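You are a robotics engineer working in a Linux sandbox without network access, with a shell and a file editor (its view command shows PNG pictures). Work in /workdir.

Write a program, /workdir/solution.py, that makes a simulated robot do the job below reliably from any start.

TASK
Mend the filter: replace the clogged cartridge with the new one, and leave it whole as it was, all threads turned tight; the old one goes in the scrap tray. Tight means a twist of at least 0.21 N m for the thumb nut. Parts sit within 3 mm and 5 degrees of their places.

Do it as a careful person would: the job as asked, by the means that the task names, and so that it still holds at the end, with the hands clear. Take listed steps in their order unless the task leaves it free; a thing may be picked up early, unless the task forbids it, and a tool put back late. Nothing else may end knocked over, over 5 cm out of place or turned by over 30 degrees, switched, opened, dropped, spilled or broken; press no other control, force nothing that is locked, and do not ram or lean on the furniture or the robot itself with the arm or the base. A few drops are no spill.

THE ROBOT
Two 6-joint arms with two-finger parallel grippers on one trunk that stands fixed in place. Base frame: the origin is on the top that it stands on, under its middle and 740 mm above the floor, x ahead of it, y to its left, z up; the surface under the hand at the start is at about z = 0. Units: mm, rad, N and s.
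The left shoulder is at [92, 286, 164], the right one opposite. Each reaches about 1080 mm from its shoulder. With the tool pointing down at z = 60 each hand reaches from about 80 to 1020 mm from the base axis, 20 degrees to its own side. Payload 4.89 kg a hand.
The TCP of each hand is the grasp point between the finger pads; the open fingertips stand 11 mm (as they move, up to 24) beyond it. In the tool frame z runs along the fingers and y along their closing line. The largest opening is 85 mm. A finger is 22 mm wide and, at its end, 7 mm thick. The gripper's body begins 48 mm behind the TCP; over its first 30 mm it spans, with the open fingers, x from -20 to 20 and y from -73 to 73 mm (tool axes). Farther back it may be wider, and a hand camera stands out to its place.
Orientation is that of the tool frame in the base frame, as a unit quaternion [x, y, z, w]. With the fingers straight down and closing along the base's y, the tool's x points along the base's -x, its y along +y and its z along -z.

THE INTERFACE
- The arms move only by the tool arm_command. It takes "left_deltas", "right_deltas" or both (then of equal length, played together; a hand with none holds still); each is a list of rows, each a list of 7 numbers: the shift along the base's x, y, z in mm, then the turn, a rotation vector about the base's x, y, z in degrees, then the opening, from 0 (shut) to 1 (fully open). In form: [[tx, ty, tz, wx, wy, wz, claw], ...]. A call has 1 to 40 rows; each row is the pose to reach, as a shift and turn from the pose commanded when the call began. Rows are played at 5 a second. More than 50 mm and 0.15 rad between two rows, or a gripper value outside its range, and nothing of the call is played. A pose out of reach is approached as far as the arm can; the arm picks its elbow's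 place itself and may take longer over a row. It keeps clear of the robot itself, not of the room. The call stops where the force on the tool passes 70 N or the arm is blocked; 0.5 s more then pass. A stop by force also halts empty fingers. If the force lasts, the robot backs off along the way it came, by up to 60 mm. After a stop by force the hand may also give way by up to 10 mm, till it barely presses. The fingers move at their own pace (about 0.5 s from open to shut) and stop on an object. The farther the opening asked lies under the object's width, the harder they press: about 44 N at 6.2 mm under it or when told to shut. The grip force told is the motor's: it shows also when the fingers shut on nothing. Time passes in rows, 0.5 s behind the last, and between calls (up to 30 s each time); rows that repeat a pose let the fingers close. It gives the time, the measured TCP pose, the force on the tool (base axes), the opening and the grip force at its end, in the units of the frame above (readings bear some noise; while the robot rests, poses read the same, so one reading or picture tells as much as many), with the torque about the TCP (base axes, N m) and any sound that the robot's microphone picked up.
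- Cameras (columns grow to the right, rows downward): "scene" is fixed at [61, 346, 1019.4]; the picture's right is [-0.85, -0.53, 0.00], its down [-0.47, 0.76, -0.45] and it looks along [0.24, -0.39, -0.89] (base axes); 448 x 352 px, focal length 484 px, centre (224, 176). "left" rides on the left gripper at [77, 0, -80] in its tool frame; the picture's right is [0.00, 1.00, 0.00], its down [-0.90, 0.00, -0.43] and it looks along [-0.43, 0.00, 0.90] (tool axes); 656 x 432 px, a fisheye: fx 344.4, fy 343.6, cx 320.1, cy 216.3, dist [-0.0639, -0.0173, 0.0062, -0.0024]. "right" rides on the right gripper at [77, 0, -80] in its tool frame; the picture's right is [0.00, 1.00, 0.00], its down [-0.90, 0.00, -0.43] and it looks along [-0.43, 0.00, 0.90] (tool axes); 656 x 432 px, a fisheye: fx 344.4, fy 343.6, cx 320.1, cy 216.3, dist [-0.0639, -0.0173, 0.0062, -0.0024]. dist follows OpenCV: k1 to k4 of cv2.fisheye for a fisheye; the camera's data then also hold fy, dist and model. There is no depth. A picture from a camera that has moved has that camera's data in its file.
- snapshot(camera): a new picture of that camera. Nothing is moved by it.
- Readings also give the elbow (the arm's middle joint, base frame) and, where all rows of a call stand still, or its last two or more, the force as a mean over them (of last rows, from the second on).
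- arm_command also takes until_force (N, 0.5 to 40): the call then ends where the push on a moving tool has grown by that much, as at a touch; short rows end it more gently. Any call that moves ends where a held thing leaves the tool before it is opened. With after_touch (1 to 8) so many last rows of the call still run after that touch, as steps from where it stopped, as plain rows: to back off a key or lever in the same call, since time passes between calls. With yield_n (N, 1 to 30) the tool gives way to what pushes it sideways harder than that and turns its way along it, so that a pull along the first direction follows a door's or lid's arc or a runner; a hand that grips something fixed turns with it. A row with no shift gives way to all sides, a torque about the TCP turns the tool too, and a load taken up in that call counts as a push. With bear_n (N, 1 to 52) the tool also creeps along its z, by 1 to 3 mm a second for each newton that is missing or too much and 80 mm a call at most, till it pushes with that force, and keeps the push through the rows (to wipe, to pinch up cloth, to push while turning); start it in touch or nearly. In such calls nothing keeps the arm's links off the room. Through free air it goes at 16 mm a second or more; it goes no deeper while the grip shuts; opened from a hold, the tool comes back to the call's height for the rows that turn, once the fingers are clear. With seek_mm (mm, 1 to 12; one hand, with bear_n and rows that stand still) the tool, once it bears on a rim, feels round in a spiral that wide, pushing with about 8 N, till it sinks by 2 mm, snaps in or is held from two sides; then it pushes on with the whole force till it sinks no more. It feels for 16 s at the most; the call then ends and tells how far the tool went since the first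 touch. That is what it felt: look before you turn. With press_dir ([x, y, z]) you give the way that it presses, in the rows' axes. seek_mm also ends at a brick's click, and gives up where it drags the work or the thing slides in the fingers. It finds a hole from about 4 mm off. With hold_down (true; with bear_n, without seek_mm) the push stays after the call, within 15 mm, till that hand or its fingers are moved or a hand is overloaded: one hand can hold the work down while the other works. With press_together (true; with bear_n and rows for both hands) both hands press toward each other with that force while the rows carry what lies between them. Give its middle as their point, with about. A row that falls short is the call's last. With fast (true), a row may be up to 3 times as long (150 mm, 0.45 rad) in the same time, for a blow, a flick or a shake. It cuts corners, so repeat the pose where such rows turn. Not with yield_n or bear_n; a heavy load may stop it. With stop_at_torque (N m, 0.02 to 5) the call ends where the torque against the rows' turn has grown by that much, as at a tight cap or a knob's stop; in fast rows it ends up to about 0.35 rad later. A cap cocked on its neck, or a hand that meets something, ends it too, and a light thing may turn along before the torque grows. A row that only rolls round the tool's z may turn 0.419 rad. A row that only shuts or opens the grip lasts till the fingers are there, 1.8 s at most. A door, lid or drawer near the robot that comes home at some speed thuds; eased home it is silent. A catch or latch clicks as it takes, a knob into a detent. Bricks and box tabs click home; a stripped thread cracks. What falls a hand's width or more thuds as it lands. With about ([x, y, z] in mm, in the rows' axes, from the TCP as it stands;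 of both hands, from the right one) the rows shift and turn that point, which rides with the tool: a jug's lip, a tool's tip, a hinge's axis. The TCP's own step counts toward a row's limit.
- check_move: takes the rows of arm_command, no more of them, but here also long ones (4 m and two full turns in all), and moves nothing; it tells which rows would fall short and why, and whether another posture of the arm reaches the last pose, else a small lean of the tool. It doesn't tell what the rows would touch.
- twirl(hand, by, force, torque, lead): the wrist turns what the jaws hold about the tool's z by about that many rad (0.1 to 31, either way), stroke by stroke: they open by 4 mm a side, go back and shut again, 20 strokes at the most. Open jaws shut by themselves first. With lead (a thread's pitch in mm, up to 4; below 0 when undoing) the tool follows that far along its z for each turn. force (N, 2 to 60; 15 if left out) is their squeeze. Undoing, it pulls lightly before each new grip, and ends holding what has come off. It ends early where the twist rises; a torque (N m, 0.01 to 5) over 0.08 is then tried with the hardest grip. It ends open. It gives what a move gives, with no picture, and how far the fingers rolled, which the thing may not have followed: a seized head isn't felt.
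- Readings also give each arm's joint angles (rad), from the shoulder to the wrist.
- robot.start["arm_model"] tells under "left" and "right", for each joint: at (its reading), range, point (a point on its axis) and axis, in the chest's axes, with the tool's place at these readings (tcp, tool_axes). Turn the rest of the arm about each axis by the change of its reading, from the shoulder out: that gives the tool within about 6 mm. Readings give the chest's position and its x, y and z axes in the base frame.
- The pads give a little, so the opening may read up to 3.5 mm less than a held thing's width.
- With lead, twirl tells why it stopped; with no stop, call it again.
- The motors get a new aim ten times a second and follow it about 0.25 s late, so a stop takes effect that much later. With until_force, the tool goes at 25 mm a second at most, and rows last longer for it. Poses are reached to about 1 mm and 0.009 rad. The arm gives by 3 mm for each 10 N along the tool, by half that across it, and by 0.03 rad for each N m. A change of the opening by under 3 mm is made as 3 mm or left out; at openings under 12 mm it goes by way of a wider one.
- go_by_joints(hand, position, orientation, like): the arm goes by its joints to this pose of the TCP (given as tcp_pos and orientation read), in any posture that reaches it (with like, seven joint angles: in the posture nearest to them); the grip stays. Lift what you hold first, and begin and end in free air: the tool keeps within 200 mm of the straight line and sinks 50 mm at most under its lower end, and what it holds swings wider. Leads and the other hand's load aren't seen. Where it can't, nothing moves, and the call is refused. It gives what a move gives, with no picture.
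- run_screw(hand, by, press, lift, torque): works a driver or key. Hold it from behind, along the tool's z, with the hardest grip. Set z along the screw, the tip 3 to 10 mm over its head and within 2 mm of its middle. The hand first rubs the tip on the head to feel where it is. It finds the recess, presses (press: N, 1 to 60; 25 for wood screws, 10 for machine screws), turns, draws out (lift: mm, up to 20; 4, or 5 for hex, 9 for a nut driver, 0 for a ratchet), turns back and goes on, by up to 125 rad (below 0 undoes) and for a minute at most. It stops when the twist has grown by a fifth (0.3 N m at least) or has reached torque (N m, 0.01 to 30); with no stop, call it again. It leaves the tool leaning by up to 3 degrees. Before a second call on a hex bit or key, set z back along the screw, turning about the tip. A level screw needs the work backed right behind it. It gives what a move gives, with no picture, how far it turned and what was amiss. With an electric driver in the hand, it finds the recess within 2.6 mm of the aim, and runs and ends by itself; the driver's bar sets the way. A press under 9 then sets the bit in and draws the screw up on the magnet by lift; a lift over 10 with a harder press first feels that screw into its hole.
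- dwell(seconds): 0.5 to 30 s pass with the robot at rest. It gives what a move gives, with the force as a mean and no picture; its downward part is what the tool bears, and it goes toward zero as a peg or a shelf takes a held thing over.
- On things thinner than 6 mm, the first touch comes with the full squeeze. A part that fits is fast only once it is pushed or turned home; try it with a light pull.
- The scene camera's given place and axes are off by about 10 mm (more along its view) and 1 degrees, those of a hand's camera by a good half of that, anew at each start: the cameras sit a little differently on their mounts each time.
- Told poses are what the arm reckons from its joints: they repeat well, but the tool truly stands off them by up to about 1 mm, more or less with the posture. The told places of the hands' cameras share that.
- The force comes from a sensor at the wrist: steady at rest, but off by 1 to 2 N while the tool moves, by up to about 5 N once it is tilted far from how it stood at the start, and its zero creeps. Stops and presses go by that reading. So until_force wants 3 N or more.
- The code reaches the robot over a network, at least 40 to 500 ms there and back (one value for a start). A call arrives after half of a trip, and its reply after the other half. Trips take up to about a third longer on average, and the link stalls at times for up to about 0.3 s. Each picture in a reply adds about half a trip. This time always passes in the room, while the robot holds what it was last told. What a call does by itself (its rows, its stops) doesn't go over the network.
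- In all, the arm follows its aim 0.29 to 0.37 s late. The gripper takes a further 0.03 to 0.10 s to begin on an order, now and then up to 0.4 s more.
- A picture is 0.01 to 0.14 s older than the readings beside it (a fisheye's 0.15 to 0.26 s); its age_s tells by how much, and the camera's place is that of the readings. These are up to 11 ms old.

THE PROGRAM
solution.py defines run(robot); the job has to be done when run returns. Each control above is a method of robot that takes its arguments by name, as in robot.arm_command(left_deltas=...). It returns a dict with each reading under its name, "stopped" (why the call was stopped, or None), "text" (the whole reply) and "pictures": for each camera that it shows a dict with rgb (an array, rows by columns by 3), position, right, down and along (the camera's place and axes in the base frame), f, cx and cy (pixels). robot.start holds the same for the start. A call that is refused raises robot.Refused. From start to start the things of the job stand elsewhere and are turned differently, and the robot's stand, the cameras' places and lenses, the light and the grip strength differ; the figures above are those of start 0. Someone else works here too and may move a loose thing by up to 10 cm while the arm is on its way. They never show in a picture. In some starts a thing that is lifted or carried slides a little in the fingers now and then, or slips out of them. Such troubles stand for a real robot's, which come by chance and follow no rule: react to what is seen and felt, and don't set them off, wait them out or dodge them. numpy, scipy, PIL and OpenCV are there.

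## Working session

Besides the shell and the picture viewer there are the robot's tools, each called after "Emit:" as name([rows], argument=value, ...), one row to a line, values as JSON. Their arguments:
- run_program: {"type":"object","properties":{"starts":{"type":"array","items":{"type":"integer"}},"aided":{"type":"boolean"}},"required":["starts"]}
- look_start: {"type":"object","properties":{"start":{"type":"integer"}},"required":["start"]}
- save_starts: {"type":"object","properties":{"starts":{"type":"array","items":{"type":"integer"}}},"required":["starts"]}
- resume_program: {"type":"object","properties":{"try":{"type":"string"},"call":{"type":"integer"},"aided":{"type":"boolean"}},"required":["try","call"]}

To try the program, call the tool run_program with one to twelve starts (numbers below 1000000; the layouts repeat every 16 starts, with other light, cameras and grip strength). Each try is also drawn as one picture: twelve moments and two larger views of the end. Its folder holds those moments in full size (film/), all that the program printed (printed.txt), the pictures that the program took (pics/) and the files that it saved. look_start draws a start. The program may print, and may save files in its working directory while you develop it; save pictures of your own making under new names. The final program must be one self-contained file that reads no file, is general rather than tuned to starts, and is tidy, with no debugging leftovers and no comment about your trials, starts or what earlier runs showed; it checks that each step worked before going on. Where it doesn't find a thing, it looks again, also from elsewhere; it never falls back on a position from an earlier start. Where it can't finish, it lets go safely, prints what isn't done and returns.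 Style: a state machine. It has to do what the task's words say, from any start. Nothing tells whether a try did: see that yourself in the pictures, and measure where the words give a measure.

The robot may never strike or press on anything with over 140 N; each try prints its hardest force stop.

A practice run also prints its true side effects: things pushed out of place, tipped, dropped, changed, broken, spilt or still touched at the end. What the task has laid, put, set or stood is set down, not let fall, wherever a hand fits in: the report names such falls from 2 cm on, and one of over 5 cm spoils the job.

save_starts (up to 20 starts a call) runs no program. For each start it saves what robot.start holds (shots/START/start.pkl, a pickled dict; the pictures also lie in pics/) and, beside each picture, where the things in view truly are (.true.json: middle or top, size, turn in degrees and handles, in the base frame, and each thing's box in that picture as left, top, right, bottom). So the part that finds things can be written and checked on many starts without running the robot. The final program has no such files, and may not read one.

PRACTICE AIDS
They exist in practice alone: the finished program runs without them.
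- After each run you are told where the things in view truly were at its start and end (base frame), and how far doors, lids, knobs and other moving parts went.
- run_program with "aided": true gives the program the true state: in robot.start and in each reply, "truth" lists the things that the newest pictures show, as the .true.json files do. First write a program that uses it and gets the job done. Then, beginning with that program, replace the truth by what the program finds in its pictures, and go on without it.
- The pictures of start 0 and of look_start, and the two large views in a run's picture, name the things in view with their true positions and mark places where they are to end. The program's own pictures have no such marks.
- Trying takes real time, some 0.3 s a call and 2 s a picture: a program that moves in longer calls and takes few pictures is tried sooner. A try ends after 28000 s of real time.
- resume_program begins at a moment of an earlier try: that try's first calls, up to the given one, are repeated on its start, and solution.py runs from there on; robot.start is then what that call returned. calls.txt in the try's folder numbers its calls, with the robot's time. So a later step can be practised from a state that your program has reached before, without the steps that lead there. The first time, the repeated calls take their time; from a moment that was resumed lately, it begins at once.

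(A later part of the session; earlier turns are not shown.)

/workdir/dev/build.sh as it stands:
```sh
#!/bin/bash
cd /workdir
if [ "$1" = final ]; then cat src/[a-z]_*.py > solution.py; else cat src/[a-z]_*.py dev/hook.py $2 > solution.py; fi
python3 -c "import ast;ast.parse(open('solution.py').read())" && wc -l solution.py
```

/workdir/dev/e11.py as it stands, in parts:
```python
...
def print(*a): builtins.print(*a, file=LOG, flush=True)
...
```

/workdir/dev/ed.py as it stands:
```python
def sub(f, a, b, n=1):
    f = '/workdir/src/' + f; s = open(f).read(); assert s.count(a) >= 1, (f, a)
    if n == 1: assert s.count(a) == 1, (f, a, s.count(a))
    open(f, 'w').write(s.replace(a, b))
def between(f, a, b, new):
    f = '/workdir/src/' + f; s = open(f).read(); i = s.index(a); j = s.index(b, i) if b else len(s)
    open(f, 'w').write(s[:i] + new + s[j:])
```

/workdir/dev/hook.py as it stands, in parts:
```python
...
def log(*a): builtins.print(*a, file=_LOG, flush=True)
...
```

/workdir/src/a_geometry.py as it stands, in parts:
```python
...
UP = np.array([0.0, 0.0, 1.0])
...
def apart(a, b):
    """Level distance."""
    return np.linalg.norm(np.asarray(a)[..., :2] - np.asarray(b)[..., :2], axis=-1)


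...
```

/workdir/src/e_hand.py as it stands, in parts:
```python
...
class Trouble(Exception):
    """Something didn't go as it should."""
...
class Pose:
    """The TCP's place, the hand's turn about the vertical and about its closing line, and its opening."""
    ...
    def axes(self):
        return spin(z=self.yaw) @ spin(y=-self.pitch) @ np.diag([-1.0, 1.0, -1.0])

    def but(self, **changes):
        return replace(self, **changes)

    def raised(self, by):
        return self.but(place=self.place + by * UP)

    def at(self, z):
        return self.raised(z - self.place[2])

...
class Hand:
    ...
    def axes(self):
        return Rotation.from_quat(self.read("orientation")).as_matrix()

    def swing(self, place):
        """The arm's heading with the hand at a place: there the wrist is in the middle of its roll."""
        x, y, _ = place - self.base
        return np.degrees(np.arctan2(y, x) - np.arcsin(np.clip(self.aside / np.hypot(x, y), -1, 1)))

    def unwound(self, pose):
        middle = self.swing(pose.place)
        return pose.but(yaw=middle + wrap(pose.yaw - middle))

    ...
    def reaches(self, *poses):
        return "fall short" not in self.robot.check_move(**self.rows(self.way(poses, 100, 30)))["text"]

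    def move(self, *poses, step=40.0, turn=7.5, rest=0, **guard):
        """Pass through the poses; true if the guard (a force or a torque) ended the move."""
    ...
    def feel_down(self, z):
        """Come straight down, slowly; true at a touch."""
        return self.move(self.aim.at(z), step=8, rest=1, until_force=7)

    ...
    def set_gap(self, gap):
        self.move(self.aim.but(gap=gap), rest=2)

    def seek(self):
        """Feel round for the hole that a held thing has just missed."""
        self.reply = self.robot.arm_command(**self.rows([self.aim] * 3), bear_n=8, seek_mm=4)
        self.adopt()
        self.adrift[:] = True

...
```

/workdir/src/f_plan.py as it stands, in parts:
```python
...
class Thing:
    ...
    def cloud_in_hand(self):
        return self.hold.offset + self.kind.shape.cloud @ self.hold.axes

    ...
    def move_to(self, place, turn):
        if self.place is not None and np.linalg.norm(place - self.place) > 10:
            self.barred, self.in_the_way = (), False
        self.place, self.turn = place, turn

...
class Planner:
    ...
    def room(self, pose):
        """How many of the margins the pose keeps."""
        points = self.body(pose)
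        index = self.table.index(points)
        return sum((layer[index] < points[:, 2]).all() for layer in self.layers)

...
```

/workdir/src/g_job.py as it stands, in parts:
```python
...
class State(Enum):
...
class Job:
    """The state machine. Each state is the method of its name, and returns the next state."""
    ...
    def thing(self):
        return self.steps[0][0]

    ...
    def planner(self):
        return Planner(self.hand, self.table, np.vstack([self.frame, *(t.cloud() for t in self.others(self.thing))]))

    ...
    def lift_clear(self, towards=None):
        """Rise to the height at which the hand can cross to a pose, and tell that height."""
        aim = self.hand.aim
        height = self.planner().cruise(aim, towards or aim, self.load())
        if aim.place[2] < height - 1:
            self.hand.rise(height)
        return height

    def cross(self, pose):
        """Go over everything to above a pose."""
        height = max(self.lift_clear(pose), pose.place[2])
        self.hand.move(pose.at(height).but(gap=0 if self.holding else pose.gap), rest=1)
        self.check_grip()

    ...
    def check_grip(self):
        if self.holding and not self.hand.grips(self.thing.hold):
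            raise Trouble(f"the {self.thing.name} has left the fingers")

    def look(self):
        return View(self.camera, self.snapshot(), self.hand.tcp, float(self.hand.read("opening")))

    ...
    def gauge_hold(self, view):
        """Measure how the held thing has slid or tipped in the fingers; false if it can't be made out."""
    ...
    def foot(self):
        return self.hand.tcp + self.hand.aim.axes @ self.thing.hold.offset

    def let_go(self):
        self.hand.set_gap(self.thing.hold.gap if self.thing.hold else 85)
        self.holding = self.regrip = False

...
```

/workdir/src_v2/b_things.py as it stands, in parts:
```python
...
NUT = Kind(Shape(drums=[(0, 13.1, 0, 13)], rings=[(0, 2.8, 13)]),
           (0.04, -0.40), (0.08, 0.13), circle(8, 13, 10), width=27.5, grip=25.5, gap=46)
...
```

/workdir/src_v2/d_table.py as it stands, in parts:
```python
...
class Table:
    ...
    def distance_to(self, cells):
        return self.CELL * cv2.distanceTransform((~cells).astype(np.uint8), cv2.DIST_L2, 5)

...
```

```bash
cd /workdir && grep -v '^   call' runs/016_start118/log.txt | tail -n 75 | cut -c1-230; grep -n 'call' runs/016_start118/log.txt | grep -v 'TRUE.*tilt 180' | tail -5 | cut -c1-260
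```

```text
   fit#389 nut [248.3 -56.    0. ] d=[-0.2 -0.1  0. ] lean 0.0 q 0.62 tint 0.93 TRUE [249.0, -56.0] z0.0 tilt 180 yaw -100.0
CARRY right thumb nut/SEAT t=752.5 call=390 aim=[248.5 -55.9  25.5] yaw=-45 pitch=0 place=[248.5 -55.9   0. ]
   fit#394 nut [312.   33.1 214.6] d=[1.1 0.  0.7] lean 0.1 q 0.48 tint 0.89 TRUE [312.0, 33.0] z214.0 tilt 180 yaw 125.0
   fit#394 nut [311.9  33.1 214.4] d=[1.  0.  0.5] lean 0.0 q 0.48 tint 0.89 TRUE [312.0, 33.0] z214.0 tilt 180 yaw 125.0
   landing (array([310.2,  33.3, 191.5]), 30.018684420000227) regrip False -> PUT_DOWN
PUT_DOWN right thumb nut/SEAT t=760.2 call=394 aim=[310.2  33.3 239.5] yaw=-180 pitch=0 place=[248.5 -55.9   0. ]
   fit#397 nut [312.4  33.1 198.7] d=[1.3 0.1 1. ] lean 0.1 q 0.48 tint 0.88 TRUE [312.0, 33.0] z198.0 tilt 178 yaw 126.0
   fit#397 nut [312.4  33.1 198.7] d=[1.3 0.1 1. ] lean 0.0 q 0.48 tint 0.88 TRUE [312.0, 33.0] z198.0 tilt 178 yaw 126.0
CARRY right thumb nut/SEAT t=769.5 call=399 aim=[308.7  33.  209. ] yaw=-180 pitch=-0 place=[248.5 -55.9   0. ]
   fit#403 nut [247.5 -55.6 215.1] d=[-0.9  0.8  1.1] lean 0.1 q 0.58 tint 0.92 TRUE [248.0, -56.0] z214.0 tilt 179 yaw -100.0
   fit#403 nut [247.5 -55.5 215.2] d=[-0.9  0.9  1.2] lean 0.0 q 0.58 tint 0.92 TRUE [248.0, -56.0] z214.0 tilt 179 yaw -100.0
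   bare 1.00
   landing (array([248., -56.,   0.]), np.float64(165.0)) regrip True -> PUT_DOWN
PUT_DOWN right thumb nut/SEAT t=776.0 call=403 aim=[248.  -56.  239.6] yaw=-45 pitch=0 place=[248.5 -55.9   0. ]
   fit#406 nut [248.1 -56.3  -0.1] d=[-0.6  0.6  0.7] lean 0.0 q 0.52 tint 0.93 TRUE [248.0, -56.0] z0.0 tilt 180 yaw -99.0
   fit#406 nut [248.1 -56.4  -0.1] d=[-0.6  0.5  0.7] lean 0.0 q 0.51 tint 0.93 TRUE [248.0, -56.0] z0.0 tilt 180 yaw -99.0
LOCATE right thumb nut/SEAT t=788.5 call=407 aim=[248.  -56.   24.7] yaw=-45 pitch=0 place=[248. -56.   0.]
   fit#410 nut [248.2 -56.3   0. ] d=[ 0.2 -0.3  0. ] lean 0.0 q 0.61 tint 0.98 TRUE [248.0, -56.0] z0.0 tilt 180 yaw -99.0
   fit#410 nut [248.3 -56.4  -0.5] d=[ 0.1 -0.1 -0.5] lean 0.2 q 0.61 tint 0.98 TRUE [248.0, -56.0] z0.0 tilt 180 yaw -99.0
GRIP right thumb nut/SEAT t=790.7 call=410 aim=[248.  -56.   95.6] yaw=-45 pitch=0 place=[248.2 -56.3   0. ]
   fit#413 nut [248.3 -55.9   0. ] d=[0.1 0.4 0. ] lean 0.0 q 0.62 tint 0.94 TRUE [248.0, -56.0] z0.0 tilt 180 yaw -99.0
CARRY right thumb nut/SEAT t=797.4 call=414 aim=[248.2 -56.3  25.5] yaw=-45 pitch=0 place=[248.2 -56.3   0. ]
   fit#418 nut [312.6  32.6 213.8] d=[ 1.7  0.  -0.1] lean 0.2 q 0.50 tint 0.88 TRUE [312.0, 33.0] z213.0 tilt 180 yaw 126.0
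   fit#418 nut [312.7  32.6 213.9] d=[ 1.8  0.  -0. ] lean 0.0 q 0.51 tint 0.88 TRUE [312.0, 33.0] z213.0 tilt 180 yaw 126.0
   landing (array([310.2,  33.3, 191.5]), 30.018684420000227) regrip False -> PUT_DOWN
PUT_DOWN right thumb nut/SEAT t=805.1 call=418 aim=[310.2  33.3 239.5] yaw=-180 pitch=0 place=[248.2 -56.3   0. ]
   fit#421 nut [312.6  32.4 198.4] d=[ 1.5  0.  -0.2] lean 0.2 q 0.43 tint 0.90 TRUE [313.0, 32.0] z198.0 tilt 178 yaw 126.0
   fit#421 nut [312.7  32.4 198.5] d=[ 1.6  0.  -0.1] lean 0.0 q 0.43 tint 0.90 TRUE [313.0, 32.0] z198.0 tilt 178 yaw 126.0
CARRY right thumb nut/SEAT t=814.2 call=423 aim=[308.4  33.7 209. ] yaw=-180 pitch=-0 place=[248.2 -56.3   0. ]
   fit#427 nut [246.9 -55.2 215.5] d=[-1.4  1.2  0.6] lean 0.6 q 0.54 tint 0.93 TRUE [247.0, -56.0] z214.0 tilt 179 yaw -99.0
   fit#427 nut [246.8 -55.1 215.6] d=[-1.5  1.3  0.7] lean 0.0 q 0.53 tint 0.93 TRUE [247.0, -56.0] z214.0 tilt 179 yaw -99.0
   bare 1.00
   landing (array([248., -56.,   0.]), np.float64(165.0)) regrip True -> PUT_DOWN
PUT_DOWN right thumb nut/SEAT t=820.6 call=427 aim=[248.  -56.  239.6] yaw=-45 pitch=0 place=[248.2 -56.3   0. ]
   fit#430 nut [248.  -55.6   0.2] d=[-0.9  0.9 -0. ] lean 0.0 q 0.52 tint 0.92 TRUE [248.0, -56.0] z0.0 tilt 180 yaw -98.0
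   fit#430 nut [247.9 -55.5   0.2] d=[-1.  1. -0.] lean 0.0 q 0.52 tint 0.92 TRUE [248.0, -56.0] z0.0 tilt 180 yaw -98.0
LOCATE right thumb nut/SEAT t=833.1 call=431 aim=[248.  -56.   25.7] yaw=-45 pitch=0 place=[248. -56.   0.]
   fit#434 nut [247.8 -55.9   0. ] d=[-0.2  0.1  0. ] lean 0.0 q 0.65 tint 0.98 TRUE [248.0, -56.0] z0.0 tilt 180 yaw -98.0
   fit#434 nut [248.  -56.   -0.5] d=[ 0.2 -0.2 -0.5] lean 0.2 q 0.65 tint 0.98 TRUE [248.0, -56.0] z0.0 tilt 180 yaw -98.0
GRIP right thumb nut/SEAT t=835.3 call=434 aim=[248.  -56.   95.1] yaw=-45 pitch=0 place=[247.8 -55.9   0. ]
   fit#437 nut [247.9 -55.6   0. ] d=[0.  0.3 0. ] lean 0.0 q 0.62 tint 0.93 TRUE [248.0, -56.0] z0.0 tilt 180 yaw -98.0
CARRY right thumb nut/SEAT t=842.2 call=438 aim=[247.8 -55.9  25.5] yaw=-45 pitch=0 place=[247.8 -55.9   0. ]
   fit#442 nut [312.7  32.6 214.5] d=[1.7 0.  0.2] lean 0.1 q 0.48 tint 0.90 TRUE [312.0, 32.0] z214.0 tilt 180 yaw 127.0
   fit#442 nut [312.7  32.6 214.5] d=[1.7 0.  0.2] lean 0.0 q 0.51 tint 0.89 TRUE [312.0, 32.0] z214.0 tilt 180 yaw 127.0
   landing (array([310.2,  33.3, 191.5]), 30.018684420000227) regrip False -> PUT_DOWN
PUT_DOWN right thumb nut/SEAT t=849.9 call=442 aim=[310.2  33.3 239.5] yaw=-180 pitch=0 place=[247.8 -55.9   0. ]
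   fit#445 nut [312.4  32.3 198.4] d=[1.3 0.1 0. ] lean 0.1 q 0.46 tint 0.88 TRUE [312.0, 32.0] z198.0 tilt 179 yaw 127.0
   fit#445 nut [312.6  32.3 198.6] d=[1.5 0.1 0.2] lean 0.0 q 0.48 tint 0.88 TRUE [312.0, 32.0] z198.0 tilt 179 yaw 127.0
CARRY right thumb nut/SEAT t=859.6 call=447 aim=[308.5  33.6 209. ] yaw=-180 pitch=-0 place=[247.8 -55.9   0. ]
   fit#451 nut [247.4 -55.1 214.1] d=[-1.2  1.1  0.6] lean 0.4 q 0.57 tint 0.91 TRUE [248.0, -55.0] z213.0 tilt 179 yaw -98.0
   fit#451 nut [247.3 -55.  214.2] d=[-1.3  1.2  0.7] lean 0.0 q 0.58 tint 0.91 TRUE [248.0, -55.0] z213.0 tilt 179 yaw -98.0
   bare 1.00
   landing (array([248., -56.,   0.]), np.float64(165.0)) regrip True -> PUT_DOWN
PUT_DOWN right thumb nut/SEAT t=866.0 call=451 aim=[248.  -56.  239.6] yaw=-45 pitch=0 place=[247.8 -55.9   0. ]
   fit#454 nut [247.9 -55.5  -0. ] d=[-0.8  0.7 -0. ] lean 0.2 q 0.48 tint 0.94 TRUE [248.0, -55.0] z0.0 tilt 180 yaw -97.0
   fit#454 nut [247.8 -55.4   0. ] d=[-0.9  0.8  0. ] lean 0.0 q 0.48 tint 0.94 TRUE [248.0, -55.0] z0.0 tilt 180 yaw -97.0
LOCATE right thumb nut/SEAT t=878.5 call=455 aim=[248.  -56.   25.5] yaw=-45 pitch=0 place=[248. -56.   0.]
   fit#458 nut [247.8 -55.3   0. ] d=[-0.2  0.7  0. ] lean 0.0 q 0.61 tint 0.98 TRUE [248.0, -55.0] z0.0 tilt 180 yaw -97.0
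   fit#458 nut [248.  -55.3  -0.3] d=[ 0.1 -0.1 -0.3] lean 0.2 q 0.61 tint 0.98 TRUE [248.0, -55.0] z0.0 tilt 180 yaw -97.0
GRIP right thumb nut/SEAT t=880.5 call=458 aim=[248.  -56.   95.5] yaw=-45 pitch=0 place=[247.8 -55.3   0. ]
   fit#461 nut [247.8 -55.3   0. ] d=[-0.  -0.1  0. ] lean 0.0 q 0.62 tint 0.94 TRUE [248.0, -55.0] z0.0 tilt 180 yaw -97.0
CARRY right thumb nut/SEAT t=887.3 call=462 aim=[247.8 -55.3  25.5] yaw=-45 pitch=0 place=[247.8 -55.3   0. ]
   fit#466 nut [311.6  33.5 213.2] d=[ 0.9  0.  -0.1] lean 0.1 q 0.49 tint 0.88 TRUE [312.0, 33.0] z214.0 tilt 180 yaw 128.0
   fit#466 nut [311.6  33.5 213.3] d=[ 0.9 -0.  -0. ] lean 0.0 q 0.48 tint 0.88 TRUE [312.0, 33.0] z214.0 tilt 180 yaw 128.0
   landing (array([310.2,  33.3, 191.5]), 30.018684420000227) regrip False -> PUT_DOWN
PUT_DOWN right thumb nut/SEAT t=895.0 call=466 aim=[310.2  33.3 239.5] yaw=-180 pitch=0 place=[247.8 -55.3   0. ]
   fit#469 nut [311.3  33.5 197.9] d=[ 1.4 -0.   0.6] lean 0.4 q 0.42 tint 0.88 TRUE [311.0, 33.0] z197.0 tilt 179 yaw 128.0
   fit#469 nut [311.1  33.5 197.7] d=[1.2 0.  0.4] lean 0.0 q 0.42 tint 0.88 TRUE [311.0, 33.0] z197.0 tilt 179 yaw 128.0
CARRY right thumb nut/SEAT t=918.4 call=471 aim=[309.1  33.9 209. ] yaw=-181 pitch=-1 place=[247.8 -55.3   0. ]
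   fit#475 nut [247.6 -56.4 214.9] d=[-0.3  0.1  1.1] lean 0.3 q 0.62 tint 0.90 TRUE [248.0, -57.0] z214.0 tilt 179 yaw -91.0
   fit#475 nut [247.5 -56.3 215. ] d=[-0.4  0.2  1.2] lean 0.0 q 0.63 tint 0.90 TRUE [248.0, -57.0] z214.0 tilt 179 yaw -91.0
   bare 1.00
   landing (array([248., -56.,   0.]), np.float64(165.0)) regrip True -> PUT_DOWN
GIVE_UP right thumb nut/SEAT t=924.9 call=475 aim=[248.  -56.  239.6] yaw=-45 pitch=0 place=[247.8 -55.3   0. ]
END t 940.6 calls 480 cpu 20
421:   call 468 t 897.7 tcp [309.9, 33.5, 222.8] open 27.6 F [-2.9, -0.7, -1.2] Mz 0.01 stopped in row 4 (left hand): the force on the tool changed by as much as was asked; the commanded pose now lies on the row's line, as far along as the tool got TRUE [311.0
424:   call 470 t 917.2 tcp [309.1, 33.9, 209.9] open 27.2 F [7.3, -11.4, -2.5] Mz 0.0 the left tool went since the first touch: [-0.5, 0.7, -0.3] TRUE [310.0, 33.0] z185.0 tilt 179 yaw 133.0
425:CARRY right thumb nut/SEAT t=918.4 call=471 aim=[309.1  33.9 209. ] yaw=-181 pitch=-1 place=[247.8 -55.3   0. ]
430:GIVE_UP right thumb nut/SEAT t=924.9 call=475 aim=[248.  -56.  239.6] yaw=-45 pitch=0 place=[247.8 -55.3   0. ]
431:END t 940.6 calls 480 cpu 20
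```

```bash
cd /workdir && grep -v '^   call' runs/016_start109/log.txt | tail -n 45 | cut -c1-230; grep -A12 'PUT_DOWN.*nut/SEAT' runs/016_start117/log.txt | cut -c1-230 | head -40
```

```text
   spot#337 screen True [ 330.8 -449.2    0. ] TRUE [622.0, 238.0] z-11.0 tilt 88 yaw -171.0
LOCATE screen/SEAT t=597.3 call=337 aim=[ 370. -130.  380.] yaw=-148 pitch=0 place=[ 330.8 -449.2    0. ]
MAKE_ROOM screen/SEAT t=597.3 call=337 aim=[ 370. -130.  380.] yaw=-148 pitch=0 place=[ 330.8 -449.2    0. ]
SEARCH screen/SEAT t=597.3 call=337 aim=[ 370. -130.  380.] yaw=-148 pitch=0 place=[ 330.8 -449.2    0. ]
   TROUBLE the screen is nowhere to be seen
RECOVER screen/SEAT t=597.3 call=337 aim=[ 370. -130.  380.] yaw=-148 pitch=0 place=[ 330.8 -449.2    0. ]
LOCATE screen/SEAT t=599.3 call=338 aim=[ 370. -130.  380.] yaw=-148 pitch=0 place=[ 330.8 -449.2    0. ]
MAKE_ROOM screen/SEAT t=599.3 call=338 aim=[ 370. -130.  380.] yaw=-148 pitch=0 place=[ 330.8 -449.2    0. ]
SEARCH screen/SEAT t=599.3 call=338 aim=[ 370. -130.  380.] yaw=-148 pitch=0 place=[ 330.8 -449.2    0. ]
   spot#341 screen False [ 330.8 -449.2    0. ] TRUE [622.0, 238.0] z-11.0 tilt 88 yaw -171.0
   spot#344 screen False [ 330.8 -449.2    0. ] 
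   check: left hand would fall short: row 7, 8 (row 7: joint 6 at its end (1 is at the shoulder); short by 2.0 mm and 1.658 rad; another posture of the arm reaches the la
   spot#348 screen False [ 330.8 -449.2    0. ] TRUE [622.0, 238.0] z-11.0 tilt 88 yaw -171.0
   spot#351 screen False [ 330.8 -449.2    0. ] TRUE [622.0, 238.0] z-11.0 tilt 88 yaw -171.0
   spot#354 screen False [ 330.8 -449.2    0. ] TRUE [622.0, 238.0] z-11.0 tilt 88 yaw -171.0
   spot#357 screen False [ 330.8 -449.2    0. ] TRUE [622.0, 238.0] z-11.0 tilt 88 yaw -171.0
   spot#360 screen False [ 330.8 -449.2    0. ] TRUE [622.0, 238.0] z-11.0 tilt 88 yaw -171.0
   spot#363 screen False [ 330.8 -449.2    0. ] TRUE [622.0, 238.0] z-11.0 tilt 88 yaw -171.0
   spot#366 screen False [ 330.8 -449.2    0. ] 
   spot#369 screen True [ 329.9 -450.7    0. ] TRUE [622.0, 238.0] z-11.0 tilt 88 yaw -171.0
LOCATE screen/SEAT t=630.0 call=369 aim=[ 370. -130.  380.] yaw=-148 pitch=0 place=[ 329.9 -450.7    0. ]
MAKE_ROOM screen/SEAT t=630.0 call=369 aim=[ 370. -130.  380.] yaw=-148 pitch=0 place=[ 329.9 -450.7    0. ]
SEARCH screen/SEAT t=630.0 call=369 aim=[ 370. -130.  380.] yaw=-148 pitch=0 place=[ 329.9 -450.7    0. ]
   TROUBLE the screen is nowhere to be seen
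RECOVER screen/SEAT t=630.0 call=369 aim=[ 370. -130.  380.] yaw=-148 pitch=0 place=[ 329.9 -450.7    0. ]
LOCATE screen/SEAT t=632.0 call=370 aim=[ 370. -130.  380.] yaw=-148 pitch=0 place=[ 329.9 -450.7    0. ]
MAKE_ROOM screen/SEAT t=632.0 call=370 aim=[ 370. -130.  380.] yaw=-148 pitch=0 place=[ 329.9 -450.7    0. ]
SEARCH screen/SEAT t=632.0 call=370 aim=[ 370. -130.  380.] yaw=-148 pitch=0 place=[ 329.9 -450.7    0. ]
   spot#373 screen False [ 329.9 -450.7    0. ] TRUE [622.0, 238.0] z-11.0 tilt 88 yaw -171.0
   spot#376 screen False [ 329.9 -450.7    0. ] 
   check: left hand would fall short: row 7, 8 (row 7: joint 6 at its end (1 is at the shoulder); short by 2.0 mm and 1.658 rad; another posture of the arm reaches the la
   spot#380 screen False [ 329.9 -450.7    0. ] TRUE [622.0, 238.0] z-11.0 tilt 88 yaw -171.0
   spot#383 screen False [ 329.9 -450.7    0. ] TRUE [622.0, 238.0] z-11.0 tilt 88 yaw -171.0
   spot#386 screen False [ 329.9 -450.7    0. ] TRUE [622.0, 238.0] z-11.0 tilt 88 yaw -171.0
   spot#389 screen False [ 329.9 -450.7    0. ] TRUE [622.0, 238.0] z-11.0 tilt 88 yaw -171.0
   spot#392 screen False [ 329.9 -450.7    0. ] TRUE [622.0, 238.0] z-11.0 tilt 88 yaw -171.0
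   spot#395 screen False [ 329.9 -450.7    0. ] TRUE [622.0, 238.0] z-11.0 tilt 88 yaw -171.0
   spot#398 screen False [ 329.9 -450.7    0. ] 
   spot#401 screen True [ 245.6 -360.7    0. ] TRUE [622.0, 238.0] z-11.0 tilt 88 yaw -171.0
LOCATE screen/SEAT t=662.5 call=401 aim=[ 370. -130.  380.] yaw=-148 pitch=0 place=[ 245.6 -360.7    0. ]
MAKE_ROOM screen/SEAT t=662.5 call=401 aim=[ 370. -130.  380.] yaw=-148 pitch=0 place=[ 245.6 -360.7    0. ]
SEARCH screen/SEAT t=662.5 call=401 aim=[ 370. -130.  380.] yaw=-148 pitch=0 place=[ 245.6 -360.7    0. ]
   TROUBLE the screen is nowhere to be seen
GIVE_UP screen/SEAT t=662.5 call=401 aim=[ 370. -130.  380.] yaw=-148 pitch=0 place=[ 245.6 -360.7    0. ]
END t 664.5 calls 402 cpu 35
PUT_DOWN right thumb nut/SEAT t=668.4 call=312 aim=[309.9  33.2 239.5] yaw=45 pitch=0 place=[ 408.5 -200.3    0. ]
   call 314 t 671.5 tcp [310.7, 31.5, 224.1] open 27.2 F [0.2, -0.1, 1.2] Mz 0.02 stopped in row 4 (left hand): the force on the tool changed by as much as was asked; the commanded pose now lies on the row's line, as far along as 
   fit#315 nut [309.1  30.  198.7] d=[-1.6 -1.5  0.1] lean 0.2 q 0.68 tint 0.87 TRUE [310.0, 30.0] z198.0 tilt 0 yaw -28.0
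   fit#315 nut [309.   29.9 198.8] d=[-1.7 -1.6  0.2] lean 0.0 q 0.68 tint 0.87 TRUE [310.0, 30.0] z198.0 tilt 0 yaw -28.0
   call 316 t 677.0 tcp [311.2, 34.3, 216.5] open 27.2 F [-0.1, 0.0, 1.1] Mz 0.02 the left tool went since the first touch: [0.4, 2.8, -7.8] | stopped in row 3 (left hand): it sank and bears again, or is held from two sides; the c
   call 317 t 678.2 tcp [311.2, 34.3, 216.5] open 27.2 F [0.0, -0.2, 1.2] Mz 0.02 stopped in row 2 (left hand): the force on the tool changed by as much as was asked; the commanded pose now lies on the row's line, as far along as 
   fit#318 nut [310.1  33.3 190.3] d=[-1.1 -1.  -0.7] lean 0.5 q 0.58 tint 0.84 TRUE [310.0, 33.0] z190.0 tilt 0 yaw -28.0
   fit#318 nut [309.9  33.  190.6] d=[-1.3 -1.2 -0.4] lean 0.0 q 0.58 tint 0.84 TRUE [310.0, 33.0] z190.0 tilt 0 yaw -28.0
LOCATE right thumb nut/SEAT t=680.2 call=319 aim=[311.2  34.3 216.5] yaw=45 pitch=-0 place=[309.9  33.2 191.5]
   fit#323 nut [309.3  32.8 191.5] d=[-0.7 -0.4  0. ] lean 0.0 q 0.68 tint 0.98 TRUE [310.0, 33.0] z191.0 tilt 0 yaw -28.0
   fit#323 nut [309.2  32.7 191.7] d=[-0.1 -0.1  0.2] lean 0.1 q 0.68 tint 0.98 TRUE [310.0, 33.0] z191.0 tilt 0 yaw -28.0
SCREW right thumb nut/SEAT t=683.7 call=323 aim=[309.9  33.2 287. ] yaw=45 pitch=0 place=[309.3  32.8 191.5]
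   call 324 t 687.8 tcp [309.9, 33.3, 217.2] open 46.4 F [-0.5, 0.0, 0.6] Mz 0.01  TRUE [310.0, 33.0] z191.0 tilt 0 yaw -28.0
--
PUT_DOWN left thumb nut/SEAT t=816.9 call=359 aim=[309.9 157.2 239.5] yaw=45 pitch=0 place=[372.5 260.    0. ]
   call 361 t 820.3 tcp [309.6, 157.1, 215.9] open 27.5 F [-0.1, -0.4, 0.8] Mz -0.02 stopped in row 5 (left hand): the force on the tool changed by as much as was asked; the commanded pose now lies on the row's line, as far along 
   fit#362 nut [309.3 156.8 190.9] d=[-0.3 -0.3  0.5] lean 0.1 q 0.63 tint 0.86 TRUE [310.0, 157.0] z190.0 tilt 0 yaw -34.0
   fit#362 nut [309.3 156.8 190.9] d=[-0.3 -0.3  0.5] lean 0.0 q 0.64 tint 0.86 TRUE [310.0, 157.0] z190.0 tilt 0 yaw -34.0
LOCATE left thumb nut/SEAT t=822.3 call=363 aim=[309.9 157.2 215.9] yaw=45 pitch=0 place=[309.9 157.2 191.5]
   fit#366 nut [309.1 156.8 191.5] d=[-0.8 -0.4  0. ] lean 0.0 q 0.67 tint 0.97 TRUE [310.0, 157.0] z190.0 tilt 0 yaw -34.0
   fit#366 nut [309.2 157.  190.8] d=[ 0.2  0.2 -0.7] lean 0.4 q 0.68 tint 0.97 TRUE [310.0, 157.0] z190.0 tilt 0 yaw -34.0
SCREW left thumb nut/SEAT t=824.5 call=366 aim=[309.9 157.2 287.3] yaw=45 pitch=0 place=[309.1 156.8 191.5]
   call 367 t 828.6 tcp [310.0, 157.1, 217.5] open 46.4 F [-0.3, 0.2, 0.1] Mz 0.02  TRUE [310.0, 157.0] z190.0 tilt 0 yaw -34.0
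   call 368 t 831.5 tcp [310.1, 157.1, 217.4] open 37.6 F [-0.8, -0.1, 0.2] Mz 0.01  TRUE [310.0, 157.0] z190.0 tilt 0 yaw -34.0
   call 369 t 833.1 tcp [310.1, 156.9, 217.5] open 27.5 F [-1.3, -0.9, 0.6] Mz 0.01  TRUE [310.0, 157.0] z190.0 tilt 0 yaw -34.0
   call 370 t 840.6 tcp [309.8, 157.0, 216.5] open 27.5 F [-0.5, 0.7, 3.5] Mz 0.02  TRUE [310.0, 157.0] z190.0 tilt 0 yaw -4.0
   call 371 t 845.4 tcp [309.9, 157.5, 215.4] open 36.7 F [-0.4, 0.3, -0.4] Mz 0.01  TRUE [310.0, 157.0] z190.0 tilt 0 yaw -4.0
```

```bash
cd /workdir/dev && cat > /tmp/e2.py <<'EOF'
import sys; sys.path.insert(0, '/workdir/dev')
from ed import *
G = 'g_job.py'
between(G, '        for last_try in (False, True):', '        if fitting:\n            self.regrip', '''        for last_try in (False, True):
            touched = hand.feel_down(pose.place[2] - (8 if fitting else 20))
            self.check_grip()
            gauged = self.gauge_hold(self.look())
            short = self.foot()[2] - place[2]
            if fitting and thing.kind is NUT and short < -4:
                thing.tip = 180.0                       # only upside down does it slide over the thread
                break
            if touched and (short < (3 if fitting else 6) or not (gauged or fitting)):
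                thing.move_to(place, turn)
                thing.tip *= thing.tip > 45             # from less it settles on its foot
                self.let_go()
                return State.LOCATE
            if last_try or not (fitting and touched):
                break
            hand.seek()
''')
EOF
python3 /tmp/e2.py
cat > inject.py <<'EOF'

# ======================================================================== DEV: topple things on purpose
_rng = np.random.default_rng()
_INJ = {'left thumb nut': (-115, 10), 'bell': (-62, 5), 'screen': (-62, 5), 'end cap': (-115, 10), 'clogged cartridge': (-62, 5), 'new cartridge': (-62, 5)}
_carry = Job.carry
def _carry2(self):
    t, hand = self.thing, self.hand
    if t.name in _INJ and self.holding and not t.tip:
        pitch, h = _INJ.pop(t.name)
        self.lift_clear(); self.check_grip()
        P = self.planner()
        free = self.table.distance_to(P.heights > 0)
        spots = self.table.cells[(free > 0.7 * free[abs(apart(self.table.cells, hand.base) - 500) < 150].max()) & (abs(apart(self.table.cells, hand.base) - 500) < 150)]
        for _ in range(200):
            place = spots[_rng.integers(len(spots))]
            pose = Pose(place, _rng.uniform(-180, 180), pitch)
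            cloud = t.cloud_in_hand() @ pose.axes.T
            pose = hand.unwound(pose.but(place=place - cloud.mean(0) * [1, 1, 0] + (h - cloud[:, 2].min()) * UP))
            if abs(pose.yaw - hand.swing(pose.place)) > 150: continue
            z0 = pose.place[2]
            while P.room(pose) < 3 and pose.place[2] < z0 + (20 if pitch > -90 else 150): pose = pose.raised(5)
            if P.room(pose) >= 3 and hand.reaches(hand.aim.at(350), pose.at(350), pose):
                log('   INJECT', t.name, pose)
                self.cross(pose); hand.feel_down(pose.place[2]); hand.set_gap(85); hand.move(hand.aim, rest=10)
                builtins.print('INJECT', t.name)
                self.troubles = []
                raise Trouble('injected: left the fingers')
        log('   INJECT failed')
    return _carry(self)
Job.carry = _carry2
EOF
./build.sh dev dev/inject.py
```

```text
1441 solution.py
```

Emit:
run_program(starts=[2,7], aided=true)

```text
start 2: the program ran to its end; ended at 1018 s after 670 calls; force stops 0; side effects: none; picture: runs/017_start2/film.png
truly, at the start (base frame, mm): new cartridge middle [169.0, -31.0, 40.0], turned 118.0 degrees; blue filter bell middle [310.0, 95.0, 98.0], turned -90.0 degrees; yellow yoke middle [310.0, 95.0, 179.0], turned -90.0 degrees; thumb nut middle [310.0, 157.0, 191.0], turned -90.0 degrees; thumb nut middle [310.0, 33.0, 191.0], turned -90.0 degrees; scrap tray top [369.0, -100.0, 4.0], turned -108.0 degrees; filter leaflet middle [562.0, 9.0, 133.0], turned -89.0 degrees; green bottle middle [335.0, -370.0, 64.0], turned -87.0 degrees; scrap tray middle [369.0, -100.0, 15.0], turned -108.0 degrees
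truly, at the end (base frame, mm): new cartridge middle [169.0, -31.0, 40.0], turned 118.0 degrees; red end cap middle [209.0, -136.0, 11.0], turned 105.0 degrees; steel screen middle [572.0, 361.0, 62.0], turned 180.0 degrees; blue filter bell middle [131.0, 76.0, 74.0], turned -53.0 degrees; yellow yoke middle [373.0, 260.0, 6.0], turned 15.0 degrees; thumb nut middle [440.0, 354.0, 7.0], turned -132.0 degrees; thumb nut middle [256.0, -52.0, 7.0], turned -67.0 degrees; clogged cartridge middle [304.0, -238.0, 26.0], turned 75.0 degrees; scrap tray top [369.0, -100.0, 4.0], turned -108.0 degrees; green bottle middle [335.0, -370.0, 64.0], turned -87.0 degrees; yellow bottle middle [240.0, -370.0, 64.0], turned -99.0 degrees; scrap tray middle [369.0, -100.0, 15.0], turned -108.0 degrees; red bottle middle [330.0, -460.0, 64.0], turned -84.0 degrees; blue bottle middle [235.0, -460.0, 64.0], turned -94.0 degrees; filter leaflet middle [562.0, 9.0, 133.0], turned -89.0 degrees; bottle leaflet middle [579.0, -705.0, 133.0], turned -90.0 degrees
INJECT left thumb nut
INJECT bell
INJECT clogged cartridge
Stopped: no headway with the clogged cartridge.
Not done: the clogged cartridge isn't put in the scrap tray.
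Not done: the new cartridge isn't fitted.
Not done: the end cap isn't fitted.
Not done: the screen isn't fitted.
Not done: the bell isn't fitted.
Not done: the yoke isn't fitted.
Not done: the right thumb nut isn't fitted.
Not done: the left thumb nut isn't fitted.
Not done: the right thumb nut isn't turned tight.
Not done: the left thumb nut isn't turned tight.

start 7: the program ran to its end; ended at 1011 s after 418 calls; force stops 0; side effects: filter screen on the floor; picture: runs/017_start7/film.png
truly, at the start (base frame, mm): new cartridge middle [202.0, -41.0, 40.0], turned 13.0 degrees; blue filter bell middle [310.0, 95.0, 98.0], turned -90.0 degrees; yellow yoke middle [310.0, 95.0, 179.0], turned -90.0 degrees; thumb nut middle [310.0, 157.0, 191.0], turned -90.0 degrees; thumb nut middle [310.0, 33.0, 191.0], turned -90.0 degrees; scrap tray top [347.0, -148.0, 4.0], turned -94.0 degrees; filter leaflet middle [549.0, -71.0, 133.0], turned -89.0 degrees; scrap tray middle [347.0, -148.0, 15.0], turned -94.0 degrees; green bottle middle [335.0, -370.0, 64.0], turned -87.0 degrees
truly, at the end (base frame, mm): new cartridge middle [202.0, -41.0, 40.0], turned 13.0 degrees; red end cap middle [310.0, 95.0, 115.0], turned -90.0 degrees; blue filter bell middle [600.0, 277.0, 74.0], turned -176.0 degrees; yellow yoke middle [384.0, 248.0, 6.0], turned -15.0 degrees; thumb nut middle [220.0, -141.0, 7.0], turned -127.0 degrees; clogged cartridge middle [310.0, 95.0, 64.0], turned -90.0 degrees; scrap tray top [347.0, -148.0, 4.0], turned -94.0 degrees; scrap tray middle [347.0, -148.0, 15.0], turned -94.0 degrees; filter leaflet middle [549.0, -71.0, 133.0], turned -89.0 degrees; green bottle middle [335.0, -370.0, 64.0], turned -87.0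 degrees; yellow bottle middle [240.0, -370.0, 64.0], turned -99.0 degrees; red bottle middle [330.0, -460.0, 64.0], turned -84.0 degrees; blue bottle middle [235.0, -460.0, 64.0], turned -94.0 degrees; bottle leaflet middle [579.0, -705.0, 133.0], turned -90.0 degrees
INJECT left thumb nut
INJECT screen
.. screen make_room -> SEARCH
T screen TABLE search the screen is nowhere to be seen [ 369. -111.  240.]
.. screen make_room -> SEARCH
.. screen make_room -> SEARCH
.. screen make_room -> SEARCH
T screen TABLE search the screen is nowhere to be seen [ 364. -165.  240.]
.. screen make_room -> SEARCH
.. screen make_room -> SEARCH
T screen TABLE search the screen is nowhere to be seen [ 364. -166.  240.]
Stopped: no headway with the screen.
Not done: the screen isn't set aside.
Not done: the end cap isn't set aside.
Not done: the clogged cartridge isn't put in the scrap tray.
Not done: the new cartridge isn't fitted.
Not done: the end cap isn't fitted.
Not done: the screen isn't fitted.
Not done: the bell isn't fitted.
Not done: the yoke isn't fitted.
Not done: the right thumb nut isn't fitted.
Not done: the left thumb nut isn't fitted.
Not done: the right thumb nut isn't turned tight.
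Not done: the left thumb nut isn't turned tight.
```

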